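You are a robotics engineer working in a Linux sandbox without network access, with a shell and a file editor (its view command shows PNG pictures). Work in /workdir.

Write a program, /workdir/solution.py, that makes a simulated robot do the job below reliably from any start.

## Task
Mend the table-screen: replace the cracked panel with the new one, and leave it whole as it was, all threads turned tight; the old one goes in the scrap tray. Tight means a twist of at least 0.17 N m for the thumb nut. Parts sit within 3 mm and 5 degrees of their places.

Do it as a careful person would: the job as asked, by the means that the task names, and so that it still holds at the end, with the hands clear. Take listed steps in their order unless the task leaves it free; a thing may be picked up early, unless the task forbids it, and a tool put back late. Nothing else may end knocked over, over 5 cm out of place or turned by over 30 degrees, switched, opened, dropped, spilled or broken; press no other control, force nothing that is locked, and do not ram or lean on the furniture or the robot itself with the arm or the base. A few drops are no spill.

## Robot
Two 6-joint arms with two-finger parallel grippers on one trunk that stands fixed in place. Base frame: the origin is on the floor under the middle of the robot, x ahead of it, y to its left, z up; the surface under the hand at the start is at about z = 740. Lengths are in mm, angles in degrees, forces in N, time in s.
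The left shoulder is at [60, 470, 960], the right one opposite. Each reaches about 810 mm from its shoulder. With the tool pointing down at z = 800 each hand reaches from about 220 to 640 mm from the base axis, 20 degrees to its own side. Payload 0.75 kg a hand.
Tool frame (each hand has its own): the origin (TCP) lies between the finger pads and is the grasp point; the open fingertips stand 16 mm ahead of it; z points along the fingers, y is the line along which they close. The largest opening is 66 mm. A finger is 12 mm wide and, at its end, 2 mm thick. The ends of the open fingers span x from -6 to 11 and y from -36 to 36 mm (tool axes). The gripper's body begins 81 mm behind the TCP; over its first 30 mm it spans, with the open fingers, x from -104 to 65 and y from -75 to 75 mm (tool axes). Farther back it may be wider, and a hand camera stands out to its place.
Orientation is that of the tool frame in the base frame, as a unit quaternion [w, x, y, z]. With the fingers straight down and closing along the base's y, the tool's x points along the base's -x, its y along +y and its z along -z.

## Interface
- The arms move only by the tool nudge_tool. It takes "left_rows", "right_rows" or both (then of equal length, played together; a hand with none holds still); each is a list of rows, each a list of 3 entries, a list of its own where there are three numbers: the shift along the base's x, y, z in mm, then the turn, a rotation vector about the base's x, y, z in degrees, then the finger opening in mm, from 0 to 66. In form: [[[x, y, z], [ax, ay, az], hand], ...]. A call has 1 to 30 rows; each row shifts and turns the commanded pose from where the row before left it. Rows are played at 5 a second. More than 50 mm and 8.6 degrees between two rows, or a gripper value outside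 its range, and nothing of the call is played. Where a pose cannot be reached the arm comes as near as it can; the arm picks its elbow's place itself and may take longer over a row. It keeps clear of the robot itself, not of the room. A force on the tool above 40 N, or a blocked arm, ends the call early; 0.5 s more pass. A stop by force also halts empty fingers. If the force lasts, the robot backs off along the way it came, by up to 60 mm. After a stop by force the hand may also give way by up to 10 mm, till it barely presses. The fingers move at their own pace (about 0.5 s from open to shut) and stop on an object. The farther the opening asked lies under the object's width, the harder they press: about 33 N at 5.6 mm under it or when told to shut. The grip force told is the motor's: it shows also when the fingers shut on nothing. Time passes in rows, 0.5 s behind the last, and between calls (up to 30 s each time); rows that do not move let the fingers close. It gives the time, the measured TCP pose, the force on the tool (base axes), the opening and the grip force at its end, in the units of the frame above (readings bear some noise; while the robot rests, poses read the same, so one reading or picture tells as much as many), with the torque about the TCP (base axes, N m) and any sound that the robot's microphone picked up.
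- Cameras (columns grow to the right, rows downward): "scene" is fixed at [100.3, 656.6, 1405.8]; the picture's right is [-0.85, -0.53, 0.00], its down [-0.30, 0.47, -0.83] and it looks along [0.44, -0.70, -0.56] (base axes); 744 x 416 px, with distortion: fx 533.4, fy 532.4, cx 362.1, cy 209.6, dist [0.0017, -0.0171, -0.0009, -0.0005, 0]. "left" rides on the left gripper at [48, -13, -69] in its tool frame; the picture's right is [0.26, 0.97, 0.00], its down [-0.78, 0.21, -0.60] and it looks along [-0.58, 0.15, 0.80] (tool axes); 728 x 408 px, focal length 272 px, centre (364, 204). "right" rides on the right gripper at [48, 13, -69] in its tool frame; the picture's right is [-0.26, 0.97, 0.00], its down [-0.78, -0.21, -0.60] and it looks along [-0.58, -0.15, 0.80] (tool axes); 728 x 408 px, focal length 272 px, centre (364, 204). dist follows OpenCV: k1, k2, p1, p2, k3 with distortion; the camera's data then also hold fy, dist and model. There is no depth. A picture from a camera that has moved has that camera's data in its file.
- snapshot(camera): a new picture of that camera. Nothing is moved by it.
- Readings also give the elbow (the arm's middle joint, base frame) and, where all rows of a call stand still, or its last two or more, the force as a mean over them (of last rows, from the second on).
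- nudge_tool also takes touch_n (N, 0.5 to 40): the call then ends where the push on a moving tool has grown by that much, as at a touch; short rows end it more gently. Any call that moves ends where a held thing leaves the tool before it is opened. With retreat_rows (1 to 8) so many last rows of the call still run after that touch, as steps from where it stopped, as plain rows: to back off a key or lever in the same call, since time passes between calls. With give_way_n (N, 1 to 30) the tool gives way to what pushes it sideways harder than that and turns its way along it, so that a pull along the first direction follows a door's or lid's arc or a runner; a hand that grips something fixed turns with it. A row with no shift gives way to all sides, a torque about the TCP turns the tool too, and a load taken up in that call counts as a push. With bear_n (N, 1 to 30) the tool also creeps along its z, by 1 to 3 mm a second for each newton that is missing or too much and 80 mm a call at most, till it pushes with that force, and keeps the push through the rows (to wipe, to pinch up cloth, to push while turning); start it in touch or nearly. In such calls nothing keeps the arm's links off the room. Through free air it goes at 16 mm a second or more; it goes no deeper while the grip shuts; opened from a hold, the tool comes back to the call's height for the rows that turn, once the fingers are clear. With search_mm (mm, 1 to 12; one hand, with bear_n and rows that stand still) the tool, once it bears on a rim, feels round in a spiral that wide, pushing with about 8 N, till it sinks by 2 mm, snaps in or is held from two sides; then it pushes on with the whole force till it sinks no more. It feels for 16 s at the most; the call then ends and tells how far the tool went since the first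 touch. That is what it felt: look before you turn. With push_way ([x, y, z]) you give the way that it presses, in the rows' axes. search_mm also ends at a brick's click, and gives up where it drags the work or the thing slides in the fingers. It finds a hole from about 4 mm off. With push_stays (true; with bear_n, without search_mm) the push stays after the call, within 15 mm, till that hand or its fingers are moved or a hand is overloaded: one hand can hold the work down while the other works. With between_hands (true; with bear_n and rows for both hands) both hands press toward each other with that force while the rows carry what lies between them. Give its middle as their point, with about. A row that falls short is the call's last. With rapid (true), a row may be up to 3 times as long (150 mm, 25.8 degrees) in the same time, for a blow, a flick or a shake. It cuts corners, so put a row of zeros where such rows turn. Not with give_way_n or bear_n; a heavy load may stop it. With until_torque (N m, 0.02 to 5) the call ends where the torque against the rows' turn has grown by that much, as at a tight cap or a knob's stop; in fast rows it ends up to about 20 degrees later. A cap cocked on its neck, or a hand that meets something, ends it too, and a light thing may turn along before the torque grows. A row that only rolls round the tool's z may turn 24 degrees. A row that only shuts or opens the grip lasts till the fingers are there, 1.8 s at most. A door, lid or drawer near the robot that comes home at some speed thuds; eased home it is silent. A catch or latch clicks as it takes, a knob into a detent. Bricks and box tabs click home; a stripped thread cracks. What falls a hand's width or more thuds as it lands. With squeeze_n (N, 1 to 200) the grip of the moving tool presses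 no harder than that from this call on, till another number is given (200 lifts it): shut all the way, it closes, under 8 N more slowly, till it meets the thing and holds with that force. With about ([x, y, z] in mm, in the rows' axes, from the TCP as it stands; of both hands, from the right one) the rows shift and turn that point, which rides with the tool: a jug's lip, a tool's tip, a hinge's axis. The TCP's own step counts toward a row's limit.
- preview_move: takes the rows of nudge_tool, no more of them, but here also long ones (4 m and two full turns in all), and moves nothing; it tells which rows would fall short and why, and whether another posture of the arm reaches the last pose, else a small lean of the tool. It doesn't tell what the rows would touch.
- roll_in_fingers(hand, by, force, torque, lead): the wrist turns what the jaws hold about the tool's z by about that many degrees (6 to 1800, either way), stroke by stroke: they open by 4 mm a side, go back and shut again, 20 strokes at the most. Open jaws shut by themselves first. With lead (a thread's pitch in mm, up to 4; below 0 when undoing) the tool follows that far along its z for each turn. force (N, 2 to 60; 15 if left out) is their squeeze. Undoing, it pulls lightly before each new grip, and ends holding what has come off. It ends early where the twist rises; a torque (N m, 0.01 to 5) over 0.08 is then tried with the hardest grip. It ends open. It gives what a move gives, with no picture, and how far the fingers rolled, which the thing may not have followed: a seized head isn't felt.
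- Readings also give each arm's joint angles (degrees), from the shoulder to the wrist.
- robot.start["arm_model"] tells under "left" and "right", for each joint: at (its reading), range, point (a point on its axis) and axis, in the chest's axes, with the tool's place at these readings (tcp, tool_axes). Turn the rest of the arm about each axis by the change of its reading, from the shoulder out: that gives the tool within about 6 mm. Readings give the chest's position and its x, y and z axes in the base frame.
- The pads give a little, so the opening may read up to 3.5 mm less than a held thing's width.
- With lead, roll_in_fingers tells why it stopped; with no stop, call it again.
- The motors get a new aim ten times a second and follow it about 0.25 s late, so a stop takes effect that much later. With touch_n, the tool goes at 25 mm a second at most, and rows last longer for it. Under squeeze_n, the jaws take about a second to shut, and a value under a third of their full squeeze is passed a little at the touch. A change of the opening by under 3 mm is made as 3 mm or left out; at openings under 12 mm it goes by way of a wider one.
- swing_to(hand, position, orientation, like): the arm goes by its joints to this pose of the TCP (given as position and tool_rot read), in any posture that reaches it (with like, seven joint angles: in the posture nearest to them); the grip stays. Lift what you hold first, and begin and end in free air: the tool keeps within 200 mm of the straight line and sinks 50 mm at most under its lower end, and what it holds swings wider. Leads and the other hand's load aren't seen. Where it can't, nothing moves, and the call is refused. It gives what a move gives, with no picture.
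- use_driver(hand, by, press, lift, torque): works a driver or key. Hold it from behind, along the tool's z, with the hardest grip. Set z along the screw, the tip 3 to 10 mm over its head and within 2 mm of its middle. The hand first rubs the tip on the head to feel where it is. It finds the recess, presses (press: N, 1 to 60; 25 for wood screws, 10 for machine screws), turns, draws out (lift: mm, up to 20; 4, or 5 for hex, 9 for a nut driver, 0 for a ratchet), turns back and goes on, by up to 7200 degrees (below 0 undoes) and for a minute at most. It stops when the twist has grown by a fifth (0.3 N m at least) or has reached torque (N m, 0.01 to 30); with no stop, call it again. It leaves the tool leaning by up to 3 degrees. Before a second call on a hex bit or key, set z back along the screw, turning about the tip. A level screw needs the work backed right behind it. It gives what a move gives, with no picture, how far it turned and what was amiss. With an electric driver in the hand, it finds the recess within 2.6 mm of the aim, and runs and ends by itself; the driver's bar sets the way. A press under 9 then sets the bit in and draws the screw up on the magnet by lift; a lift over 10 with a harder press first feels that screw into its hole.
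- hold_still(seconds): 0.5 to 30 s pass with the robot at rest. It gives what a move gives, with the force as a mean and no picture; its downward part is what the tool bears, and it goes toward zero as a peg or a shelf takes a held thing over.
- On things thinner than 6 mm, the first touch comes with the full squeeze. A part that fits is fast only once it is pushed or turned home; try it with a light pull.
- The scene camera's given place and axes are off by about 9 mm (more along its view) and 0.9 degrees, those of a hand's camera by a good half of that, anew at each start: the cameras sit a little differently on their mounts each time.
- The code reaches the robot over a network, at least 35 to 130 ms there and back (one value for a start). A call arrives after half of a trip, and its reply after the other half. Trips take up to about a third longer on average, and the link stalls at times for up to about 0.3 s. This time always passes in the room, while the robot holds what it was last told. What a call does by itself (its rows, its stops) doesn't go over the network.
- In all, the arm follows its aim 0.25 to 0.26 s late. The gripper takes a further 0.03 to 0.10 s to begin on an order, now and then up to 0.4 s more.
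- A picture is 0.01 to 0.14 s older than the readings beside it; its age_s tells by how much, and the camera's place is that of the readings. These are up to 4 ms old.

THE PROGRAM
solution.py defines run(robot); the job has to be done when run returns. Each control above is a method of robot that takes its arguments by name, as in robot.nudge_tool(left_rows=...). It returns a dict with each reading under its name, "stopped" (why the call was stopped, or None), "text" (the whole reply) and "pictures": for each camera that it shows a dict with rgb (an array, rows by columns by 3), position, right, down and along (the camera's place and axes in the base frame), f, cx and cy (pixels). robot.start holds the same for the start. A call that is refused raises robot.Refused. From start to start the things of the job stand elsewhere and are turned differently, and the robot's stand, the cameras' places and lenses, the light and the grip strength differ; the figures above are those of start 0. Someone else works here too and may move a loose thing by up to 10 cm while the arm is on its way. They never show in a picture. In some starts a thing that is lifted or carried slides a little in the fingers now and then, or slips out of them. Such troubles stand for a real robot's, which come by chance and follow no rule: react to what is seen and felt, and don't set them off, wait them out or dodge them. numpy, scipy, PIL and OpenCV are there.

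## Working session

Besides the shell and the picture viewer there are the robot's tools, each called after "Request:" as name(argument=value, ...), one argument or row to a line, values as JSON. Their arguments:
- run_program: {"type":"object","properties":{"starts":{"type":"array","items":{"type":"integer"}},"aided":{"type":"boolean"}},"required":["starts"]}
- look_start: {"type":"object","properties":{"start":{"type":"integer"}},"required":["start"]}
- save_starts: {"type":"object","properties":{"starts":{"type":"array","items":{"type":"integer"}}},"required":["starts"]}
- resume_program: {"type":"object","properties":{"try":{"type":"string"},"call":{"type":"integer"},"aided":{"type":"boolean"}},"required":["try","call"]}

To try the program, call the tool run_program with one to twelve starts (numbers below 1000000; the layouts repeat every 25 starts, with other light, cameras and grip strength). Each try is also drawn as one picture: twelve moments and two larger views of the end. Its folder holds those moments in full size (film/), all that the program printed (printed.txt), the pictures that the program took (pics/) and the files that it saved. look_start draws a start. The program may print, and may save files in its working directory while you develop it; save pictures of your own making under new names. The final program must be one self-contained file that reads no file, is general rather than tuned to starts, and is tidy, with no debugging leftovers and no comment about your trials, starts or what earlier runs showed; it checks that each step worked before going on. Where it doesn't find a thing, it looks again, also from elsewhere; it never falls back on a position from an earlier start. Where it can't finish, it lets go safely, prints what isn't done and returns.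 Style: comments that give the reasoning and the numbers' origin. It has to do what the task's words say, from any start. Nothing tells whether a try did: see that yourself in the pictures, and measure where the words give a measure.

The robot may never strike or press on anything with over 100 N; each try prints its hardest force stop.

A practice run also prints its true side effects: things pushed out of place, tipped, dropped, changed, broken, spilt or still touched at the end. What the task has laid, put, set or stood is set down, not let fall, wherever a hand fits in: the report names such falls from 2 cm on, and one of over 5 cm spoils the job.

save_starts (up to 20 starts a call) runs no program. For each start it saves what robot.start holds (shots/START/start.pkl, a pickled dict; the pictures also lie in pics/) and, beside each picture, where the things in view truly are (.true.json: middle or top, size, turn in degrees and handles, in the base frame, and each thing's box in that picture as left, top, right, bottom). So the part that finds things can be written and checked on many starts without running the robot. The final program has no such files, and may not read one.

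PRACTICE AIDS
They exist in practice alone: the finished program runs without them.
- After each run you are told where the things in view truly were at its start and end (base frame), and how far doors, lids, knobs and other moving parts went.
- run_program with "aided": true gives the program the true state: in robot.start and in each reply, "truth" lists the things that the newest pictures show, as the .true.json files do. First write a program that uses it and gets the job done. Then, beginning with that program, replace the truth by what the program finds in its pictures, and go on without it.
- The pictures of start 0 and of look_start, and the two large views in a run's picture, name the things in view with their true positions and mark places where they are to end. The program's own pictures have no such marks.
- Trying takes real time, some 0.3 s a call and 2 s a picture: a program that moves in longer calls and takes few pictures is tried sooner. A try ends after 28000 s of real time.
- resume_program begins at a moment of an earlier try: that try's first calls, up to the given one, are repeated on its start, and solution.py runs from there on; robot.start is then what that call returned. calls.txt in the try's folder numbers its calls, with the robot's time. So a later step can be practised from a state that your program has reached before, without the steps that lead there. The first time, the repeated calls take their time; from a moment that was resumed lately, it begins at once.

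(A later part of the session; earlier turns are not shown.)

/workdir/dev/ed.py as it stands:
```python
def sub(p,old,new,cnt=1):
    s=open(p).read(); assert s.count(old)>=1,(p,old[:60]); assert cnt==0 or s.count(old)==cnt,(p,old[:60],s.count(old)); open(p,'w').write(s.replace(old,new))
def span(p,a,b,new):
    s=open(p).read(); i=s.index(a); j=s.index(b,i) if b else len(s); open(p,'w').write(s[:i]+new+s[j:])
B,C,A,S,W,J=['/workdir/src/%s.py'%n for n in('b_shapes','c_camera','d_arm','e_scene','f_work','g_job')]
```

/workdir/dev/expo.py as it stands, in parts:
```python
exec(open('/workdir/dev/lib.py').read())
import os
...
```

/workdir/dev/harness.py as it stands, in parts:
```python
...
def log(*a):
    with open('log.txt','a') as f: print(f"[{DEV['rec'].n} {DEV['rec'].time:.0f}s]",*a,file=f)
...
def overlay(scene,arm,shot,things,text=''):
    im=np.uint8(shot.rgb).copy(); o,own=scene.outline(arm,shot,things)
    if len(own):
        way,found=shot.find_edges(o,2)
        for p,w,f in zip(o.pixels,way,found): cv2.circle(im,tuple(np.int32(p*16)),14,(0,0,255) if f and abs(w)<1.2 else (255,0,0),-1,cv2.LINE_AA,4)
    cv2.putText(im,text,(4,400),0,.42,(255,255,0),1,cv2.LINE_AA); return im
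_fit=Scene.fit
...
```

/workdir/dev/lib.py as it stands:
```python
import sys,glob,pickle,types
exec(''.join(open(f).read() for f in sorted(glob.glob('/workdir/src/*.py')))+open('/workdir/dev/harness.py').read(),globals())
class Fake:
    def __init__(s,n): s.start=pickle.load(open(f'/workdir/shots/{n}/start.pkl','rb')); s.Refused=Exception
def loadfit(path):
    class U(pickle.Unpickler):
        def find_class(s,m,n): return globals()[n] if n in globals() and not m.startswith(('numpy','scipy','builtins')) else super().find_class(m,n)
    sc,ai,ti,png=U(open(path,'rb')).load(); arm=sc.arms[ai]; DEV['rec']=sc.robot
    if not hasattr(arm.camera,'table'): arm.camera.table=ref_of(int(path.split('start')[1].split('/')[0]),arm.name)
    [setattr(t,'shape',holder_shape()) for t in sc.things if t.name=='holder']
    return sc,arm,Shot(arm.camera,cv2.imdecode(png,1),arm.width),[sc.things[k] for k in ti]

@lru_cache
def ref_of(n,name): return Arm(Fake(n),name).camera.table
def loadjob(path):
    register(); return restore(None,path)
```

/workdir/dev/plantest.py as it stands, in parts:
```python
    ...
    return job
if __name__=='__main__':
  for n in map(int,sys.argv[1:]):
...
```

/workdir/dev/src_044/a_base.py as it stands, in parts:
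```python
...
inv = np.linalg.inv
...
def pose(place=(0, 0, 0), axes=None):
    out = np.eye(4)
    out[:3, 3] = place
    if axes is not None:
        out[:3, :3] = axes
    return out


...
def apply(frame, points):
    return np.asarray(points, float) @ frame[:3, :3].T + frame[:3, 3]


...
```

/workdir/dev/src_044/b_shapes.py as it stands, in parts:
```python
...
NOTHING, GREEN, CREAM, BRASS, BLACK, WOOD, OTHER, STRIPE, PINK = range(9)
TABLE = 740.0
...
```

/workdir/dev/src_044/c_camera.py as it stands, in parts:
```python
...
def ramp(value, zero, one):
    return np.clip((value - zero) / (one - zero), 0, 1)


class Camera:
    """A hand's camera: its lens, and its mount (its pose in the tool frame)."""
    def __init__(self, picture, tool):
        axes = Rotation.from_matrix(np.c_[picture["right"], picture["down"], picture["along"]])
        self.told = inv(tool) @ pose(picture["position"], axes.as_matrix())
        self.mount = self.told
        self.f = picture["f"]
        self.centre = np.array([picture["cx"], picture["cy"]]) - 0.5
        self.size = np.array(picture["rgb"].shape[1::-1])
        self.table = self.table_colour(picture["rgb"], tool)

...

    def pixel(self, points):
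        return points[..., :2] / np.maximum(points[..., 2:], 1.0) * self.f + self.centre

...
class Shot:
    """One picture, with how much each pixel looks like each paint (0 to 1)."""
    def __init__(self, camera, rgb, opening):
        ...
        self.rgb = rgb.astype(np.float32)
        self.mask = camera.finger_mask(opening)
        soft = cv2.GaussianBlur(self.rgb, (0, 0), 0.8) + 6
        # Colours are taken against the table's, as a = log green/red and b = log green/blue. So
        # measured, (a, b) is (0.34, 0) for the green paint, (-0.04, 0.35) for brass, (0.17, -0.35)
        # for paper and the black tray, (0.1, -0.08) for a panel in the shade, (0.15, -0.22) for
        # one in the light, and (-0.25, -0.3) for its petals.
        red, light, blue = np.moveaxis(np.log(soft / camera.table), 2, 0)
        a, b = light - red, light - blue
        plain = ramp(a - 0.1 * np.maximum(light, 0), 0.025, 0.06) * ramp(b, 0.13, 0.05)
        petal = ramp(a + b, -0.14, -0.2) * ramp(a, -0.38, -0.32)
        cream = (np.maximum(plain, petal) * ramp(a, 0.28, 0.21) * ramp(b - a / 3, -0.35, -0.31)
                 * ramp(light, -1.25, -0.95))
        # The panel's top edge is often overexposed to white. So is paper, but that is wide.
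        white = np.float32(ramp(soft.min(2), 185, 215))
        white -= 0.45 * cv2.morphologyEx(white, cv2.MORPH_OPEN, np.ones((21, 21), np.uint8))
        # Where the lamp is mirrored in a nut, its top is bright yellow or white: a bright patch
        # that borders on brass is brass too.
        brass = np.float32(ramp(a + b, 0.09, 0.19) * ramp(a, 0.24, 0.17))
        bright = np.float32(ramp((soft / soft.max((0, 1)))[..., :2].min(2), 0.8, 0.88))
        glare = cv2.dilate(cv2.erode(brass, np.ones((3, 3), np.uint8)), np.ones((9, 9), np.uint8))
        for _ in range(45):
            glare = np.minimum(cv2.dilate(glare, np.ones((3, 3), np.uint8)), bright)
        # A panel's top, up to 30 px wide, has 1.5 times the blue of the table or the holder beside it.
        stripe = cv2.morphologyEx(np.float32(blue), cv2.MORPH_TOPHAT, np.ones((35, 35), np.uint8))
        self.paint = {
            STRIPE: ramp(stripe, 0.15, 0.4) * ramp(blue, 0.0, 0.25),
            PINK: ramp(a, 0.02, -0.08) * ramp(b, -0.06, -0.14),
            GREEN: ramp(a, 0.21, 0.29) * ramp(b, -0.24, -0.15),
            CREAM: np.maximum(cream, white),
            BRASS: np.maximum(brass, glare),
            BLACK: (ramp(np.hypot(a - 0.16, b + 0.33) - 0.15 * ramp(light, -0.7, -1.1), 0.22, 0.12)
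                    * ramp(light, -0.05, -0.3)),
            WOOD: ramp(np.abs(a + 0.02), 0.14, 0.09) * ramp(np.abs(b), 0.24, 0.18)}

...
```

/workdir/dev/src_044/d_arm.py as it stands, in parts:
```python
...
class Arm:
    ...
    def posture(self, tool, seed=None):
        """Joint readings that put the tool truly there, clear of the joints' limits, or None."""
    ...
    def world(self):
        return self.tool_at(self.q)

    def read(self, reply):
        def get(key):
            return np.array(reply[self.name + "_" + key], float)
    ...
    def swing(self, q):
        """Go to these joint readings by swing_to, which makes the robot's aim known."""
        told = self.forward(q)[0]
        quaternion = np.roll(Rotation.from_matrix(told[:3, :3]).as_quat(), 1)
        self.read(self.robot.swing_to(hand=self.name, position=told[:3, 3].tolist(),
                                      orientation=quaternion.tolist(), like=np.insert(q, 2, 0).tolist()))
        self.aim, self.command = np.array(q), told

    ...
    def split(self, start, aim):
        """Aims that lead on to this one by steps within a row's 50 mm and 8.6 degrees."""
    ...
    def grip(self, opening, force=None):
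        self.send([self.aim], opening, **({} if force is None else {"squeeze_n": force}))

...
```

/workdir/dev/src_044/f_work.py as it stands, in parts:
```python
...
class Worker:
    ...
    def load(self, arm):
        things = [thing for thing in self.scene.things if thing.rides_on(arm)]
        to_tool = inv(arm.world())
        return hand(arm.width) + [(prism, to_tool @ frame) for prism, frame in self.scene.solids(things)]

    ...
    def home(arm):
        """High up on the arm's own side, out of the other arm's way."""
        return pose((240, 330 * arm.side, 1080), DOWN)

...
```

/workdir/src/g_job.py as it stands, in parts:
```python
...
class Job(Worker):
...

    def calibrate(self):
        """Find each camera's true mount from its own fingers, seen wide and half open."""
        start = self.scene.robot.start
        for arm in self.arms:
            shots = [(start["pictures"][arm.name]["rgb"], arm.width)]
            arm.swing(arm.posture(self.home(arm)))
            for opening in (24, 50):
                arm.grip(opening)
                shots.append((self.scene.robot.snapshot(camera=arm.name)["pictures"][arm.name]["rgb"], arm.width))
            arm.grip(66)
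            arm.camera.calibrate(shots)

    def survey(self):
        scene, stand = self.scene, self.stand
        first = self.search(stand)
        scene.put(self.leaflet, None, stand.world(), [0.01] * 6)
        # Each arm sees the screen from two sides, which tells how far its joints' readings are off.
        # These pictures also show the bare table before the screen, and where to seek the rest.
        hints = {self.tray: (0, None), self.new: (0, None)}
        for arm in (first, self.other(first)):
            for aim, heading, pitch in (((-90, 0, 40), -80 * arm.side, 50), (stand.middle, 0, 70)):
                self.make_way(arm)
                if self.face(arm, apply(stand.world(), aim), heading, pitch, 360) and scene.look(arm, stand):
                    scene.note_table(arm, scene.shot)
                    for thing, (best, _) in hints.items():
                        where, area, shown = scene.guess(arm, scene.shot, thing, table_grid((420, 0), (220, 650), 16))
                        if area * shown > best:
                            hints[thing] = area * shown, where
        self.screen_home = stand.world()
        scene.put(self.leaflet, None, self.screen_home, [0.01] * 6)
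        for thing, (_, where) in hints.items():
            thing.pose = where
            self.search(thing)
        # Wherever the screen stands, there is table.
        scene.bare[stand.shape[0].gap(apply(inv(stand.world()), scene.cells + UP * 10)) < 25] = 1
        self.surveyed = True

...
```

```bash
cd /workdir; rm -f L0*.jpg; cp -r src dev/src_045; ls runs/045_start105 | head -50; ls runs/045_start105/pics | head -20; head -60 runs/045_start105/log.txt; ls shots | tr '\n' ' '
```

```text
L0016_01r.jpg
L0016_01r.pkl
L0018_02r.jpg
L0018_02r.pkl
L0020_03r.jpg
L0020_03r.pkl
L0023_04l.jpg
L0023_04l.pkl
L0025_05l.jpg
L0025_05l.pkl
L0028_06r.jpg
L0028_06r.pkl
L0033_07l.jpg
L0033_07l.pkl
L0036_08r.jpg
L0036_08r.pkl
L0039_09r.jpg
L0039_09r.pkl
L0046_10r.jpg
L0046_10r.pkl
L0051_11r.jpg
L0051_11r.pkl
L0054_12l.jpg
L0054_12l.pkl
L0056_13l.jpg
L0056_13l.pkl
L0058_14l.jpg
L0058_14l.pkl
L0060_15l.jpg
L0060_15l.pkl
L0062_16l.jpg
L0062_16l.pkl
L0064_17l.jpg
L0064_17l.pkl
L0067_18l.jpg
L0067_18l.pkl
L0068_19l.jpg
L0068_19l.pkl
L0074_20l.jpg
L0074_20l.pkl
L0076_21l.jpg
L0076_21l.pkl
L0078_22l.jpg
L0078_22l.pkl
L0080_23l.jpg
L0080_23l.pkl
L0082_24l.jpg
L0082_24l.pkl
L0084_25l.jpg
L0084_25l.pkl
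000_left.json
000_left.png
000_right.json
000_right.png
000_scene.json
000_scene.png
003_left.json
003_left.png
005_left.json
005_left.png
010_right.json
010_right.png
012_right.json
012_right.png
016_right.json
016_right.png
019_right.json
019_right.png
022_right.json
022_right.png
[0 0s] DROPS {}
[12 10s] CHECKPOINT 12
[12 10s] STEP survey
[16 28s]   fit r 0.95 screen:1.00/47 rail:0.93/57 nutL:0.83/13 nutR:0.89/22 old:1.00/22 s1.3 screen(429.8,51.6,740.0|0.0 -0.0 0.8)
[18 39s]   fit r 0.96 screen:0.99/56 rail:0.94/28 nutL:0.89/11 nutR:0.95/21 old:0.97/18 s0.8 screen(429.6,50.5,740.0|-0.0 -0.0 0.7)
[20 48s]   fit r 0.92 screen:0.99/36 rail:0.90/55 nutL:0.78/13 nutR:0.82/17 old:1.00/21 s0.7 screen(429.8,50.3,740.0|-0.0 -0.0 0.6)
[23 64s]   fit l FAIL 0.56 screen:0.31/57 rail:0.55/30 nutL:0.90/20 nutR:0.64/10 old:0.95/18 s2.0 screen(429.8,50.3,740.0|-0.0 -0.0 0.6)
[25 71s]   fit l FAIL 0.52 screen:0.45/41 rail:0.56/52 nutL:0.65/10 nutR:0.84/15 old:0.28/20 s1.5 screen(429.8,50.3,740.0|-0.0 -0.0 0.6)
[28 82s]   fit r 1.00 tray:1.00/26 s1.0 tray(395.0,-192.9,739.9|0.0 -0.0 -2.1)
[33 97s]   fit l 0.85 new:0.85/78 s2.1 new(390.9,227.4,748.0|0.0 -0.0 82.6)
[33 97s] CHECKPOINT 33
[33 97s] STEP draw_near
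[36 112s]   fit r 0.95 screen:0.96/60 rail:0.94/64 nutL:0.95/16 nutR:0.93/18 old:0.97/25 s0.7 screen(430.2,49.7,740.1|-0.1 -0.0 0.4)
[39 121s]   fit r 1.00 screen:1.00/9 rail:1.00/6 nutR:1.00/16 s1.2 screen(431.6,49.4,740.1|-0.1 -0.0 0.6)
[46 133s]   fit r 0.84 screen:1.00/6 rail:1.00/5 nutR:0.71/14 s0.9 screen(-16.4,0.1,137.1|97.5 97.9 45.2)
[46 133s] slid (420.1,38.8,740.2|0.1 0.1 0.1) to (419.8,40.3,740.0|-0.0 -0.0 0.6)
[51 139s]   fit r 0.94 screen:1.00/9 rail:1.00/7 nutR:0.86/11 s1.3 screen(420.0,38.7,740.0|-0.0 0.0 0.3)
[51 139s] CHECKPOINT 51
[51 139s] STEP unscrew left thumb nut
[54 152s]   fit l FAIL 0.46 screen:0.37/56 rail:0.43/56 nutL:0.25/3 nutR:0.90/15 old:0.47/24 s2.1 screen(420.0,38.7,740.0|-0.0 0.0 0.3)
[56 157s]   fit l FAIL 0.48 screen:0.33/54 rail:0.56/55 nutL:0.69/7 nutR:0.86/15 old:0.33/22 s0.7 screen(440.0,28.8,740.0|0.0 0.0 0.0)
[58 165s]   fit l FAIL 0.50 screen:0.52/54 rail:0.46/57 nutL:0.67/9 nutR:0.79/16 old:0.28/23 s0.7 screen(440.0,28.8,740.0|0.0 0.0 0.0)
[60 174s]   fit l FAIL 0.60 screen:0.35/40 rail:0.50/48 nutL:0.80/21 nutR:0.80/12 old:1.00/21 s1.1 screen(430.0,38.8,740.0|0.0 0.0 9.0)
[62 186s]   fit l FAIL 0.52 screen:0.62/53 rail:0.45/47 nutL:0.73/7 nutR:0.85/13 old:0.17/22 s0.7 screen(438.0,36.0,740.0|0.0 0.0 0.0)
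[64 201s]   fit l 0.67 screen:0.47/43 rail:0.60/48 nutL:0.87/21 nutR:0.81/12 old:0.97/20 s0.6 screen(438.1,33.4,740.0|-0.0 -0.0 -0.5)
[67 211s]   fit l FAIL 0.39 screen:0.31/19 rail:0.37/52 nutL:0.78/34 old:0.08/36 s1.6 screen(438.1,33.4,740.0|-0.0 -0.0 -0.5)
[68 211s]   fit l FAIL 0.38 screen:0.23/23 rail:0.35/52 nutL:0.81/34 old:0.11/37 s1.3 screen(438.1,33.4,740.0|-0.0 -0.0 -0.5)
[68 211s] TROUBLE the screen isn't seen where it should be
[68 211s] CHECKPOINT 68t
[68 211s] CHECKPOINT 68
[68 211s] STEP recover
[74 222s]   fit l FAIL 0.47 screen:0.42/56 rail:0.45/52 nutL:0.93/18 old:0.31/26 s2.5 screen(438.1,33.4,740.0|-0.0 -0.0 -0.5)
[76 228s]   fit l FAIL 0.45 screen:0.44/54 rail:0.46/51 nutL:0.79/16 old:0.19/23 s1.9 screen(438.1,33.4,740.0|0.0 0.0 0.0)
[78 234s]   fit l FAIL 0.45 screen:0.47/54 rail:0.45/51 nutL:0.73/10 old:0.26/23 s0.8 screen(438.1,33.4,740.0|0.0 0.0 0.0)
[80 244s]   fit l 0.62 screen:0.36/41 rail:0.54/47 nutL:0.85/21 nutR:0.82/12 old:0.94/21 s1.1 screen(438.3,34.7,740.0|0.0 0.0 -0.1)
[80 244s] CHECKPOINT 80
[80 244s] STEP unscrew left thumb nut
[82 260s]   fit l FAIL 0.45 screen:0.40/60 rail:0.43/51 nutL:0.93/17 old:0.28/25 s0.9 screen(438.3,34.7,740.0|0.0 0.0 -0.1)
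[84 266s]   fit l FAIL 0.45 screen:0.48/54 rail:0.38/49 nutL:0.87/17 nutR:0.30/2 old:0.22/23 s1.7 screen(438.3,34.6,740.0|0.0 0.0 0.0)
[86 274s]   fit l FAIL 0.46 screen:0.51/54 rail:0.43/49 nutL:0.64/10 old:0.34/23 s0.7 screen(438.3,34.6,740.0|0.0 0.0 0.0)
[88 282s]   fit l FAIL 0.57 screen:0.31/40 rail:0.47/47 nutL:0.80/21 nutR:0.82/12 old:0.97/21 s0.4 screen(438.3,34.6,740.0|0.0 0.0 0.0)
[90 291s]   fit l FAIL 0.51 screen:0.54/53 rail:0.56/49 nutL:0.66/7 nutR:0.10/0 old:0.28/23 s0.7 screen(438.0,36.0,740.0|0.0 0.0 0.0)
[92 303s]   fit l 0.61 screen:0.35/43 rail:0.57/48 nutL:0.81/21 nutR:0.83/12 old:0.95/21 s0.4 screen(438.8,34.8,740.0|-0.0 -0.0 -0.2)
[95 313s]   fit l FAIL 0.35 screen:0.19/31 rail:0.33/53 nutL:0.82/34 old:0.08/37 s1.4 screen(438.8,34.8,740.0|-0.0 -0.0 -0.2)
[96 313s]   fit l FAIL 0.37 screen:0.22/26 rail:0.37/53 nutL:0.82/34 old:0.05/37 s1.3 screen(438.8,34.8,740.0|-0.0 -0.0 -0.2)
[96 313s] TROUBLE the screen isn't seen where it should be
[96 313s] CHECKPOINT 96t
[96 313s] CHECKPOINT 96
[96 313s] STEP recover
[102 323s]   fit l FAIL 0.49 screen:0.35/59 rail:0.48/52 nutL:0.96/18 old:0.50/25 s1.0 screen(438.8,34.8,740.0|-0.0 -0.0 -0.2)
[104 328s]   fit l FAIL 0.47 screen:0.35/54 rail:0.56/51 nutL:0.79/16 nutR:0.51/3 old:0.31/23 s1.1 screen(438.8,34.8,740.0|0.0 0.0 0.0)
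[106 334s]   fit l FAIL 0.44 screen:0.55/55 rail:0.40/50 nutL:0.67/10 old:0.20/23 s0.8 screen(438.8,34.8,740.0|0.0 0.0 0.0)
[108 341s]   fit l 0.60 screen:0.33/41 rail:0.51/47 nutL:0.85/21 nutR:0.79/12 old:1.00/21 s0.5 screen(438.1,34.2,740.0|0.0 -0.0 -0.2)
[108 341s] CHECKPOINT 108
[108 341s] STEP unscrew left thumb nut
[110 355s]   fit l FAIL 0.50 screen:0.42/59 rail:0.37/52 nutL:0.87/18 old:0.69/25 s1.1 screen(438.1,34.2,740.0|0.0 -0.0 -0.2)
[112 360s]   fit l FAIL 0.44 screen:0.40/54 rail:0.42/51 nutL:0.84/16 old:0.28/23 s1.1 screen(438.1,34.2,740.0|0.0 0.0 0.0)
[114 368s]   fit l FAIL 0.44 screen:0.53/55 rail:0.37/49 nutL:0.69/10 old:0.25/23 s0.8 screen(438.1,34.2,740.0|0.0 0.0 0.0)
[116 377s]   fit l 0.62 screen:0.38/41 rail:0.52/47 nutL:0.85/21 nutR:0.79/12 old:0.98/21 s0.3 screen(438.0,34.3,740.0|0.0 0.0 -0.1)
[119 389s]   fit l FAIL 0.34 screen:0.15/33 rail:0.32/50 nutL:0.73/34 old:0.16/37 s1.3 screen(438.0,34.3,740.0|0.0 0.0 -0.1)
0 1 10 101 105 11 12 13 14 15 16 17 18 19 2 20 200 201 202 203 204 205 206 207 208 209 21 210 211 212 213 214 215 216 217 218 219 22 220 221 222 223 224 225 226 227 228 229 23 230 231 232 233 234 235 236 237 238 239 24 240 241 242 243 244 245 246 247 248 249 250 251 252 253 254 255 256 257 258 259 260 261 262 263 264 265 266 267 268 269 270 271 272 273 274 275 276 277 3 4 5 6 7 8 9 
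```

```bash
cd /workdir; cat > /tmp/m.py <<'E'
import cv2,numpy as np
d='runs/045_start105/pics/'
ims=[cv2.imread(d+f) for f in('000_left.png','000_right.png','023_left.png','025_left.png')]+[cv2.imread('shots/213/pics/000_'+s+'.png') for s in('left','right')]
cv2.imwrite('/tmp/g.png',np.vstack([np.hstack(ims[i:i+2]) for i in range(0,len(ims),2)]))
E
ls runs/045_start105/pics | grep png | head -20; ls shots/213/pics; python3 /tmp/m.py
```

```text
000_left.png
000_right.png
000_scene.png
003_left.png
005_left.png
010_right.png
012_right.png
016_right.png
019_right.png
022_right.png
025_right.png
030_left.png
033_left.png
037_right.png
041_left.png
044_left.png
048_right.png
053_right.png
061_right.png
067_right.png
000_left.json
000_left.png
000_left.true.json
000_right.json
000_right.png
000_right.true.json
000_scene.json
000_scene.png
000_scene.true.json[ WARN:0@0.068] global loadsave.cpp:275 findDecoder imread_('runs/045_start105/pics/023_left.png'): can't open/read file: check file path/integrity
[ WARN:0@0.068] global loadsave.cpp:275 findDecoder imread_('runs/045_start105/pics/025_left.png'): can't open/read file: check file path/integrity
Traceback (most recent call last):
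  File "/tmp/m.py", line 4, in <module>
    cv2.imwrite('/tmp/g.png',np.vstack([np.hstack(ims[i:i+2]) for i in range(0,len(ims),2)]))
                             ~~~~~~~~~^^^^^^^^^^^^^^^^^^^^^^^^^^^^^^^^^^^^^^^^^^^^^^^^^^^^^^
ValueError: all the input arrays must have same number of dimensions, but the array at index 0 has 3 dimension(s) and the array at index 1 has 2 dimension(s)
```

```bash
cd /workdir; sed -i "s/023_left/030_left/;s/025_left/033_left/" /tmp/m.py; python3 /tmp/m.py
```

```text
(no output)
```

View /tmp/g.png

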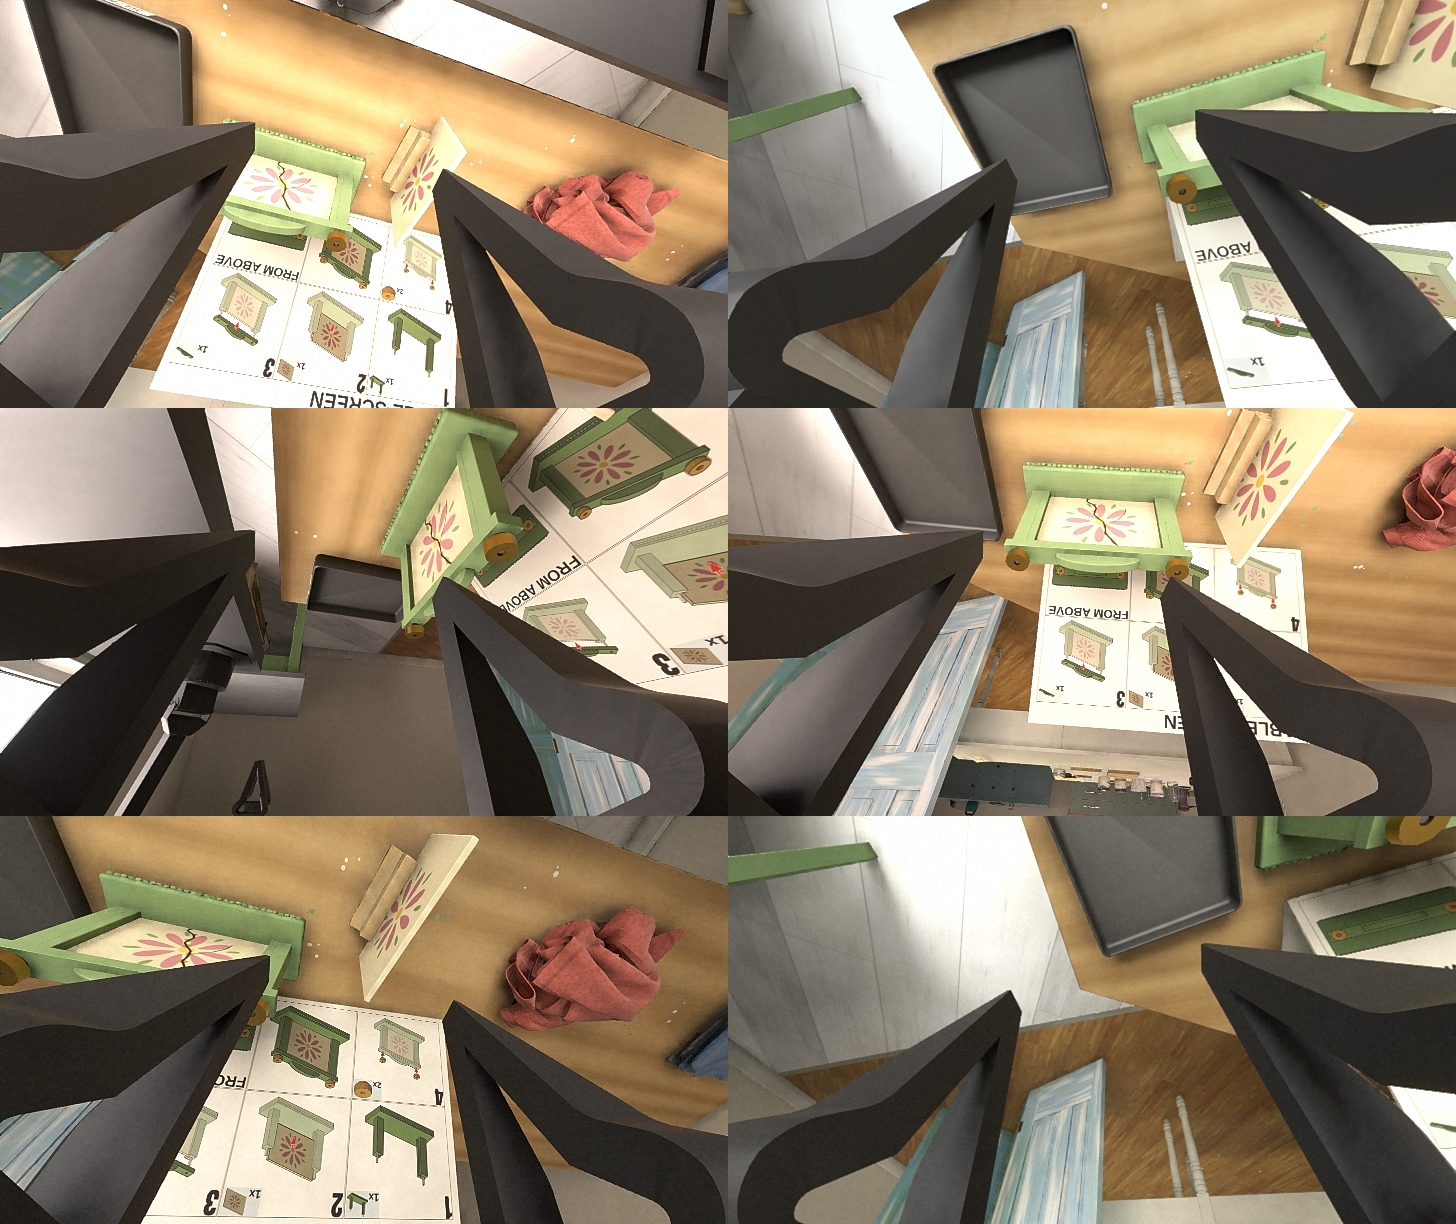

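```bash
cd /workdir; cat runs/045_start105/pics/003_left.json; cat > dev/col.py <<'E'
exec(open('/workdir/dev/lib.py').read())
import os,json,re
def cam_pose(j):
    return pose(j['position'],Rotation.from_matrix(np.c_[j['right'],j['down'],j['along']]).as_matrix())
def wood(path):
    j=json.load(open(path.replace('.png','.json'))); rgb=cv2.imread(path)[...,::-1]
    x,y=np.mgrid[290:430:5.0,-150:300:5.0].reshape(2,-1)
    p=apply(inv(cam_pose(j)),np.c_[x,y,np.full_like(x,TABLE)]); px=p[:,:2]/np.maximum(p[:,2:],1)*j['f']+[j['cx'],j['cy']]
    c,r=np.int32(px[((px>0)&(px<[727,407])).all(1)]).T
    col=(cv2.GaussianBlur(rgb.astype(np.float32),(0,0),2)+6)[r,c]
    return col[(col[:,:1]>col[:,1:]*[1.03,1.4]).all(1)]
best={}
for d in sorted(glob.glob('/workdir/runs/0[34]*_start*')):
    n=int(d.split('start')[1])
    if os.path.exists(d+'/pics/012_right.png') and os.path.exists(d+'/pics/003_left.png') and len(glob.glob(d+'/L*.pkl'))>len(glob.glob(best.get(n,'x')+'/L*.pkl')): best[n]=d
pickle.dump(best,open('/tmp/best.pkl','wb'))
if __name__=='__main__':
  for n,d in sorted(best.items()):
    for h,ks in(('left',(0,3,5)),('right',(0,10,12))):
        out=[]
        for k in ks:
            w=wood(f'{d}/pics/{k:03d}_{h}.png'); u=w[w[:,0]<246]
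            if len(u): out.append('n%4d u%4d R%3.0f %.3f %.3f'%(len(w),len(u),np.median(w[:,0]),*np.median(np.log(u[:,:1]/u[:,1:]),0)))
            else: out.append('none')
        print(n,h[0],' | '.join(out))
E
OMP_NUM_THREADS=1 python3 dev/col.py
```

```text
{"position": [193.2, 316.2, 1146.6], "right": [-0.2535, 0.9673, 0.0103], "down": [0.7803, 0.1981, 0.5931], "along": [0.5717, 0.1584, -0.8051], "f": 272.3, "cx": 364.0, "cy": 204.0, "age_s": 0.021}1 l n1390 u1390 R176 0.209 0.616 | n2147 u2147 R178 0.215 0.628 | n2125 u2125 R184 0.214 0.621
1 r n2079 u2079 R209 0.259 0.697 | n1093 u1073 R221 0.261 0.702 | n1087 u 901 R226 0.264 0.707
2 l n1634 u1634 R188 0.154 0.478 | n1641 u1641 R185 0.156 0.480 | n1592 u1592 R186 0.155 0.478
2 r n1570 u1570 R195 0.213 0.580 | n 694 u 694 R204 0.210 0.569 | n 692 u 692 R218 0.209 0.565
3 l n1841 u1841 R178 0.182 0.568 | n1849 u1449 R213 0.183 0.544 | n1540 u 758 R246 0.187 0.479
3 r n1393 u1393 R164 0.163 0.543 | n1203 u1203 R200 0.163 0.547 | n1199 u1199 R189 0.164 0.548
4 l n1457 u1457 R175 0.249 0.703 | n1653 u1653 R191 0.249 0.702 | n1596 u1596 R187 0.246 0.693
4 r n1179 u1179 R199 0.219 0.653 | n 827 u 827 R207 0.221 0.657 | n 830 u 830 R206 0.220 0.656
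5 l n1764 u1764 R144 0.185 0.584 | n1642 u1642 R168 0.183 0.582 | n1667 u1667 R169 0.182 0.581
5 r n2113 u2113 R184 0.251 0.690 | n1090 u1090 R204 0.252 0.683 | n1086 u1086 R187 0.253 0.688
6 l n1805 u1805 R177 0.208 0.631 | n1716 u1716 R185 0.208 0.628 | n1709 u1709 R198 0.206 0.613
6 r n  18 u  18 R163 0.223 0.680 | n1352 u1352 R214 0.254 0.738 | n1301 u1267 R225 0.252 0.736
7 l n1452 u1452 R180 0.203 0.569 | n1602 u1599 R207 0.203 0.567 | n1561 u1561 R201 0.204 0.567
7 r n1661 u1661 R162 0.201 0.581 | n 702 u 702 R208 0.202 0.574 | n 702 u 702 R191 0.201 0.573
8 l n1043 u1043 R143 0.243 0.634 | n2171 u2171 R174 0.246 0.651 | n2120 u2120 R174 0.244 0.644
8 r n1408 u1408 R171 0.188 0.546 | n1245 u1245 R185 0.193 0.569 | n1245 u1245 R184 0.193 0.568
9 l n1865 u1865 R161 0.174 0.504 | n2028 u2028 R188 0.166 0.488 | n2013 u2013 R199 0.166 0.493
9 r n1461 u1461 R193 0.142 0.464 | n 883 u 883 R202 0.143 0.469 | n 884 u 884 R200 0.142 0.470
10 l n1902 u1902 R174 0.192 0.582 | n1739 u1739 R205 0.190 0.573 | n1845 u1845 R195 0.191 0.569
10 r n 532 u 532 R177 0.194 0.587 | n1188 u1188 R198 0.197 0.598 | n1173 u1173 R198 0.196 0.595
11 l n1391 u1391 R177 0.168 0.584 | n1468 u1468 R173 0.167 0.587 | n1514 u1514 R162 0.167 0.589
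11 r n 924 u 924 R168 0.098 0.440 | n 766 u 766 R182 0.099 0.444 | n 767 u 767 R207 0.099 0.438
12 l n1871 u1871 R198 0.195 0.566 | n1918 u1918 R193 0.195 0.563 | n1895 u1636 R220 0.196 0.556
12 r n1565 u1565 R180 0.168 0.516 | n1493 u1493 R196 0.171 0.526 | n1427 u1427 R208 0.172 0.526
13 l n2041 u2041 R190 0.187 0.557 | n2059 u2059 R200 0.194 0.572 | n1986 u1986 R210 0.186 0.547
13 r n 573 u 357 R242 0.236 0.615 | n1312 u 745 R244 0.250 0.653 | n1280 u1190 R230 0.247 0.641
15 l n1943 u1943 R190 0.242 0.623 | n1932 u1932 R195 0.243 0.624 | n1915 u1915 R211 0.239 0.614
15 r n1434 u1434 R191 0.229 0.622 | n1046 u1046 R200 0.232 0.635 | n1048 u1048 R195 0.232 0.634
16 l n2268 u2268 R192 0.221 0.635 | n1990 u1990 R207 0.222 0.632 | n1948 u1729 R224 0.222 0.628
16 r n1462 u1462 R174 0.197 0.599 | n1290 u1290 R177 0.201 0.617 | n1296 u1296 R171 0.200 0.618
17 l n1640 u1640 R168 0.235 0.695 | n2128 u2128 R200 0.234 0.682 | n2130 u2130 R202 0.234 0.686
17 r n1413 u1349 R225 0.194 0.613 | n1141 u 851 R236 0.203 0.632 | n1143 u1143 R214 0.200 0.625
18 l n1257 u1257 R163 0.175 0.552 | n1662 u1662 R154 0.178 0.563 | n1672 u1672 R160 0.177 0.556
18 r n1007 u1007 R199 0.214 0.601 | n 884 u 884 R210 0.217 0.611 | n 872 u 872 R202 0.217 0.612
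20 l n2125 u2117 R219 0.240 0.646 | n2303 u2303 R203 0.244 0.654 | n2181 u1560 R232 0.249 0.663
20 r n1368 u1368 R188 0.295 0.769 | n1068 u1068 R187 0.299 0.778 | n1056 u1056 R197 0.298 0.774
21 l n2253 u2253 R204 0.237 0.631 | n2248 u2248 R198 0.241 0.643 | n2217 u1949 R228 0.242 0.641
21 r n2206 u2206 R185 0.201 0.583 | n1279 u1279 R192 0.199 0.570 | n1279 u1279 R204 0.198 0.563
24 l n1935 u1935 R160 0.176 0.581 | n2117 u1825 R222 0.172 0.561 | n2110 u2110 R206 0.167 0.545
24 r n1386 u1386 R189 0.192 0.554 | n1198 u1198 R207 0.195 0.552 | n1177 u1177 R212 0.193 0.549
103 l n1859 u1859 R148 0.197 0.586 | n1624 u1624 R190 0.187 0.576 | n1694 u1498 R210 0.191 0.564
103 r n1595 u1595 R139 0.218 0.611 | n1119 u1119 R163 0.212 0.609 | n1116 u1116 R150 0.213 0.610
104 l n1631 u1631 R145 0.215 0.591 | n1672 u1672 R179 0.201 0.580 | n1622 u1622 R163 0.202 0.580
104 r n1139 u1139 R186 0.220 0.595 | n 744 u 744 R214 0.221 0.595 | n 736 u 736 R204 0.222 0.595
105 l n1982 u 417 R260 0.211 0.549 | n1740 u 796 R251 0.241 0.627 | n1779 u 903 R244 0.248 0.634
105 r n1248 u1248 R220 0.163 0.506 | n 990 u 990 R210 0.171 0.541 | n 958 u 958 R202 0.178 0.555
107 l n 381 u 381 R139 0.218 0.561 | n1400 u1400 R193 0.219 0.609 | n1522 u1522 R179 0.217 0.609
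107 r n 923 u 923 R165 0.209 0.610 | n 670 u 670 R168 0.214 0.630 | n 670 u 670 R169 0.212 0.627
109 l n1198 u1167 R220 0.227 0.558 | n1758 u1293 R235 0.233 0.581 | n1831 u1766 R226 0.228 0.563
109 r n1867 u1867 R191 0.203 0.556 | n 964 u 964 R185 0.209 0.583 | n 957 u 957 R183 0.210 0.587
110 l n2097 u2097 R126 0.216 0.588 | n2091 u2091 R176 0.204 0.579 | n2088 u2088 R182 0.201 0.570
110 r n1516 u1516 R162 0.231 0.629 | n1302 u1302 R187 0.224 0.633 | n1296 u1296 R195 0.221 0.626
111 l n1168 u1168 R201 0.173 0.553 | n1418 u1418 R216 0.176 0.564 | n1450 u1325 R226 0.176 0.563
111 r n1035 u1035 R187 0.187 0.571 | n 805 u 805 R197 0.191 0.586 | n 806 u 806 R216 0.188 0.580
112 l n1938 u1936 R183 0.239 0.670 | n1999 u1998 R188 0.242 0.673 | n1992 u1991 R191 0.241 0.666
112 r n 796 u 796 R183 0.187 0.596 | n1444 u1444 R210 0.190 0.606 | n1437 u1437 R201 0.190 0.604
115 l n2087 u2087 R140 0.195 0.545 | n1636 u1636 R178 0.184 0.520 | n1659 u1659 R188 0.183 0.517
115 r n1355 u1355 R169 0.229 0.610 | n1077 u1077 R182 0.229 0.610 | n1075 u1075 R180 0.229 0.610
122 l n1821 u1821 R166 0.180 0.566 | n1961 u1961 R175 0.181 0.561 | n1937 u1937 R185 0.179 0.551
122 r n1645 u1645 R174 0.216 0.605 | n 656 u 656 R193 0.216 0.612 | n 666 u 666 R194 0.216 0.613
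```

```bash
cd /workdir; cat > /tmp/e.py <<'E'
exec(open('/workdir/dev/ed.py').read())
span(C,"        self.table = self.table_colour","    def pixel(",'''        self.table = None  # the colour in which it shows the table

    def learn_table(self, shots):
        """Take the wooden table's colour from pictures (rgb, the tool's pose) of its middle."""
        x, y = np.mgrid[290:430:5.0, -150:300:5.0].reshape(2, -1)
        colours = []
        for rgb, tool in shots:
            pixels = self.pixel(apply(inv(tool @ self.mount), np.c_[x, y, np.full_like(x, TABLE)]))
            column, row = np.int32(pixels[((pixels > 0) & (pixels < self.size - 1)).all(1)]).T
            colours.append((cv2.GaussianBlur(rgb.astype(np.float32), (0, 0), 2) + 6)[row, column])
        # Wood is 1.1 to 1.3 times as red as green, and 1.6 to 2.1 times as red as blue.
        colours = np.concatenate(colours)
        wood = colours[(colours[:, :1] > colours[:, 1:] * [1.03, 1.4]).all(1)]
        # Its red is the first to be overexposed, so the hue is taken from where that isn't.
        true = wood[wood[:, 0] <= max(240, np.percentile(wood[:, 0], 10))]
        self.table = np.median(true / true[:, 2:], 0) * np.median(wood[:, 2])

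''')
sub(C,'''        a, b = light - red, light - blue
''','''        a, b = light - red, light - blue
        # Overexposed red would make the table look pale. For wood and panels alike, a is -b / 2.
        a -= ramp(soft[..., 0], 245, 255) * np.maximum(a + b / 2, 0) * ramp(soft[..., 1], 250, 240)
''')
sub(C,"ramp(light, -1.25, -0.95))","ramp(light, -1.3, -1.0))")
sub(C,"ramp(blue, 0.0, 0.25)","ramp(blue, -0.05, 0.2)")
sub(C,"0.15 * ramp(light, -0.7, -1.1)","0.15 * ramp(light, -0.75, -1.15)")
sub(C,"* ramp(light, -0.05, -0.3))","* ramp(light, -0.1, -0.35))")
span(J,"    def calibrate(self):","    def survey(",'''    def calibrate(self):
        """Find each camera's true mount from its own fingers, seen wide and half open, and its colours."""
        robot = self.scene.robot
        for arm in self.arms:
            shots = [(robot.start["pictures"][arm.name]["rgb"], arm.width, arm.world())]
            arm.swing(arm.posture(self.home(arm)))
            for opening in (24, 50):
                arm.grip(opening)
                shots.append((robot.snapshot(camera=arm.name)["pictures"][arm.name]["rgb"], arm.width, arm.world()))
            arm.grip(66)
            arm.camera.calibrate([(rgb, opening) for rgb, opening, _ in shots])
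            arm.camera.learn_table([(rgb, tool) for rgb, _, tool in shots])

''')
E
python3 /tmp/e.py
cat >> dev/lib.py <<'E'
import json,os
@lru_cache
def table_of(d,name):
    n=int(d.split('start')[1]); ks=(0,3,5) if name=='left' else (0,10,12)
    if not os.path.exists(f'{d}/pics/{ks[2]:03d}_{name}.png') or not os.path.exists(f'{d}/pics/{ks[1]:03d}_{name}.png'): d=pickle.load(open('/tmp/best.pkl','rb'))[n]
    shots=[]
    for k in ks:
        j=json.load(open(f'{d}/pics/{k:03d}_{name}.json')); rgb=cv2.imread(f'{d}/pics/{k:03d}_{name}.png')[...,::-1]
        shots.append((rgb,pose(j['position'],Rotation.from_matrix(np.c_[j['right'],j['down'],j['along']]).as_matrix())))
    cam=Camera(dict(j,rgb=rgb),shots[-1][1]); cam.learn_table(shots); return cam.table
def loadfit2(path):
    sc,arm,shot,things=loadfit(path); arm.camera.table=table_of(os.path.dirname(os.path.abspath(path)),arm.name)
    return sc,arm,Shot(arm.camera,np.uint8(shot.rgb),arm.width),things
E
cat > /tmp/t.py <<'E'
exec(open('/workdir/dev/lib.py').read())
ims=[]
for f in sorted(glob.glob('/workdir/runs/045_start105/L*l.pkl'))[:14]:
    sc,arm,shot,things=loadfit2(f); ok=_fit(sc,arm,shot,things)
    print(f[-14:],ok,'%.2f'%sc.share,{t.name[:6]:round(v,2) for t,v in sc.shares.items()},arm.camera.table)
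    p=shot.paint; ims.append(np.hstack([overlay(sc,arm,shot,things),np.uint8(255*np.clip(np.dstack([p[BRASS]+p[CREAM]*.8+p[WOOD]*.35,p[GREEN]+p[BRASS]*.6+p[CREAM]*.8+p[WOOD]*.2,p[BLACK]*.6+p[CREAM]*.8]),0,1))]))
cv2.imwrite('/tmp/g.png',np.vstack([ims[k] for k in (1,2,9)])[...,::-1])
E
OMP_NUM_THREADS=1 python3 /tmp/t.py
```

```text
/L0023_04l.pkl True 0.95 {'screen': np.float64(0.93), 'rail': np.float64(0.97), 'left t': np.float64(1.0), 'right ': np.float64(0.81), 'cracke': np.float64(0.97)} [255.93 202.62 137.54]
/L0025_05l.pkl True 0.91 {'screen': np.float64(0.82), 'rail': np.float64(0.98), 'left t': np.float64(0.81), 'right ': np.float64(0.86), 'cracke': np.float64(1.0)} [255.93 202.62 137.54]
/L0033_07l.pkl True 0.98 {'new pa': np.float64(0.98), 'holder': np.float64(0.0)} [255.93 202.62 137.54]
/L0054_12l.pkl True 0.90 {'screen': np.float64(0.83), 'rail': np.float64(0.93), 'left t': np.float64(0.32), 'right ': np.float64(1.0), 'cracke': np.float64(1.0)} [255.93 202.62 137.54]
/L0056_13l.pkl True 0.93 {'screen': np.float64(0.94), 'rail': np.float64(0.92), 'left t': np.float64(0.82), 'right ': np.float64(0.89), 'cracke': np.float64(0.97)} [255.93 202.62 137.54]
/L0058_14l.pkl True 0.96 {'screen': np.float64(0.97), 'rail': np.float64(0.96), 'left t': np.float64(0.81), 'right ': np.float64(0.95), 'cracke': np.float64(0.97)} [255.93 202.62 137.54]
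/L0060_15l.pkl True 0.96 {'screen': np.float64(0.98), 'rail': np.float64(0.99), 'left t': np.float64(0.85), 'right ': np.float64(0.9), 'cracke': np.float64(1.0)} [255.93 202.62 137.54]
/L0062_16l.pkl True 0.95 {'screen': np.float64(0.97), 'rail': np.float64(0.96), 'left t': np.float64(0.78), 'right ': np.float64(0.89), 'cracke': np.float64(1.0)} [255.93 202.62 137.54]
/L0064_17l.pkl True 0.92 {'screen': np.float64(0.96), 'rail': np.float64(0.88), 'left t': np.float64(0.94), 'right ': np.float64(0.86), 'cracke': np.float64(0.97)} [255.93 202.62 137.54]
/L0067_18l.pkl True 0.91 {'screen': np.float64(0.88), 'rail': np.float64(0.96), 'left t': np.float64(0.78), 'right ': np.float64(0.0), 'cracke': np.float64(1.0)} [255.93 202.62 137.54]
/L0068_19l.pkl True 0.93 {'screen': np.float64(0.92), 'rail': np.float64(0.95), 'left t': np.float64(0.81), 'right ': np.float64(0.0), 'cracke': np.float64(1.0)} [255.93 202.62 137.54]
/L0074_20l.pkl True 0.92 {'screen': np.float64(0.86), 'rail': np.float64(0.93), 'left t': np.float64(0.93), 'right ': np.float64(0.0), 'cracke': np.float64(1.0)} [255.93 202.62 137.54]
/L0076_21l.pkl True 0.93 {'screen': np.float64(0.89), 'rail': np.float64(0.97), 'left t': np.float64(0.86), 'right ': np.float64(0.0), 'cracke': np.float64(0.97)} [255.93 202.62 137.54]
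/L0078_22l.pkl True 0.97 {'screen': np.float64(0.98), 'rail': np.float64(0.99), 'left t': np.float64(0.87), 'right ': np.float64(0.0), 'cracke': np.float64(0.97)} [255.93 202.62 137.54]
```

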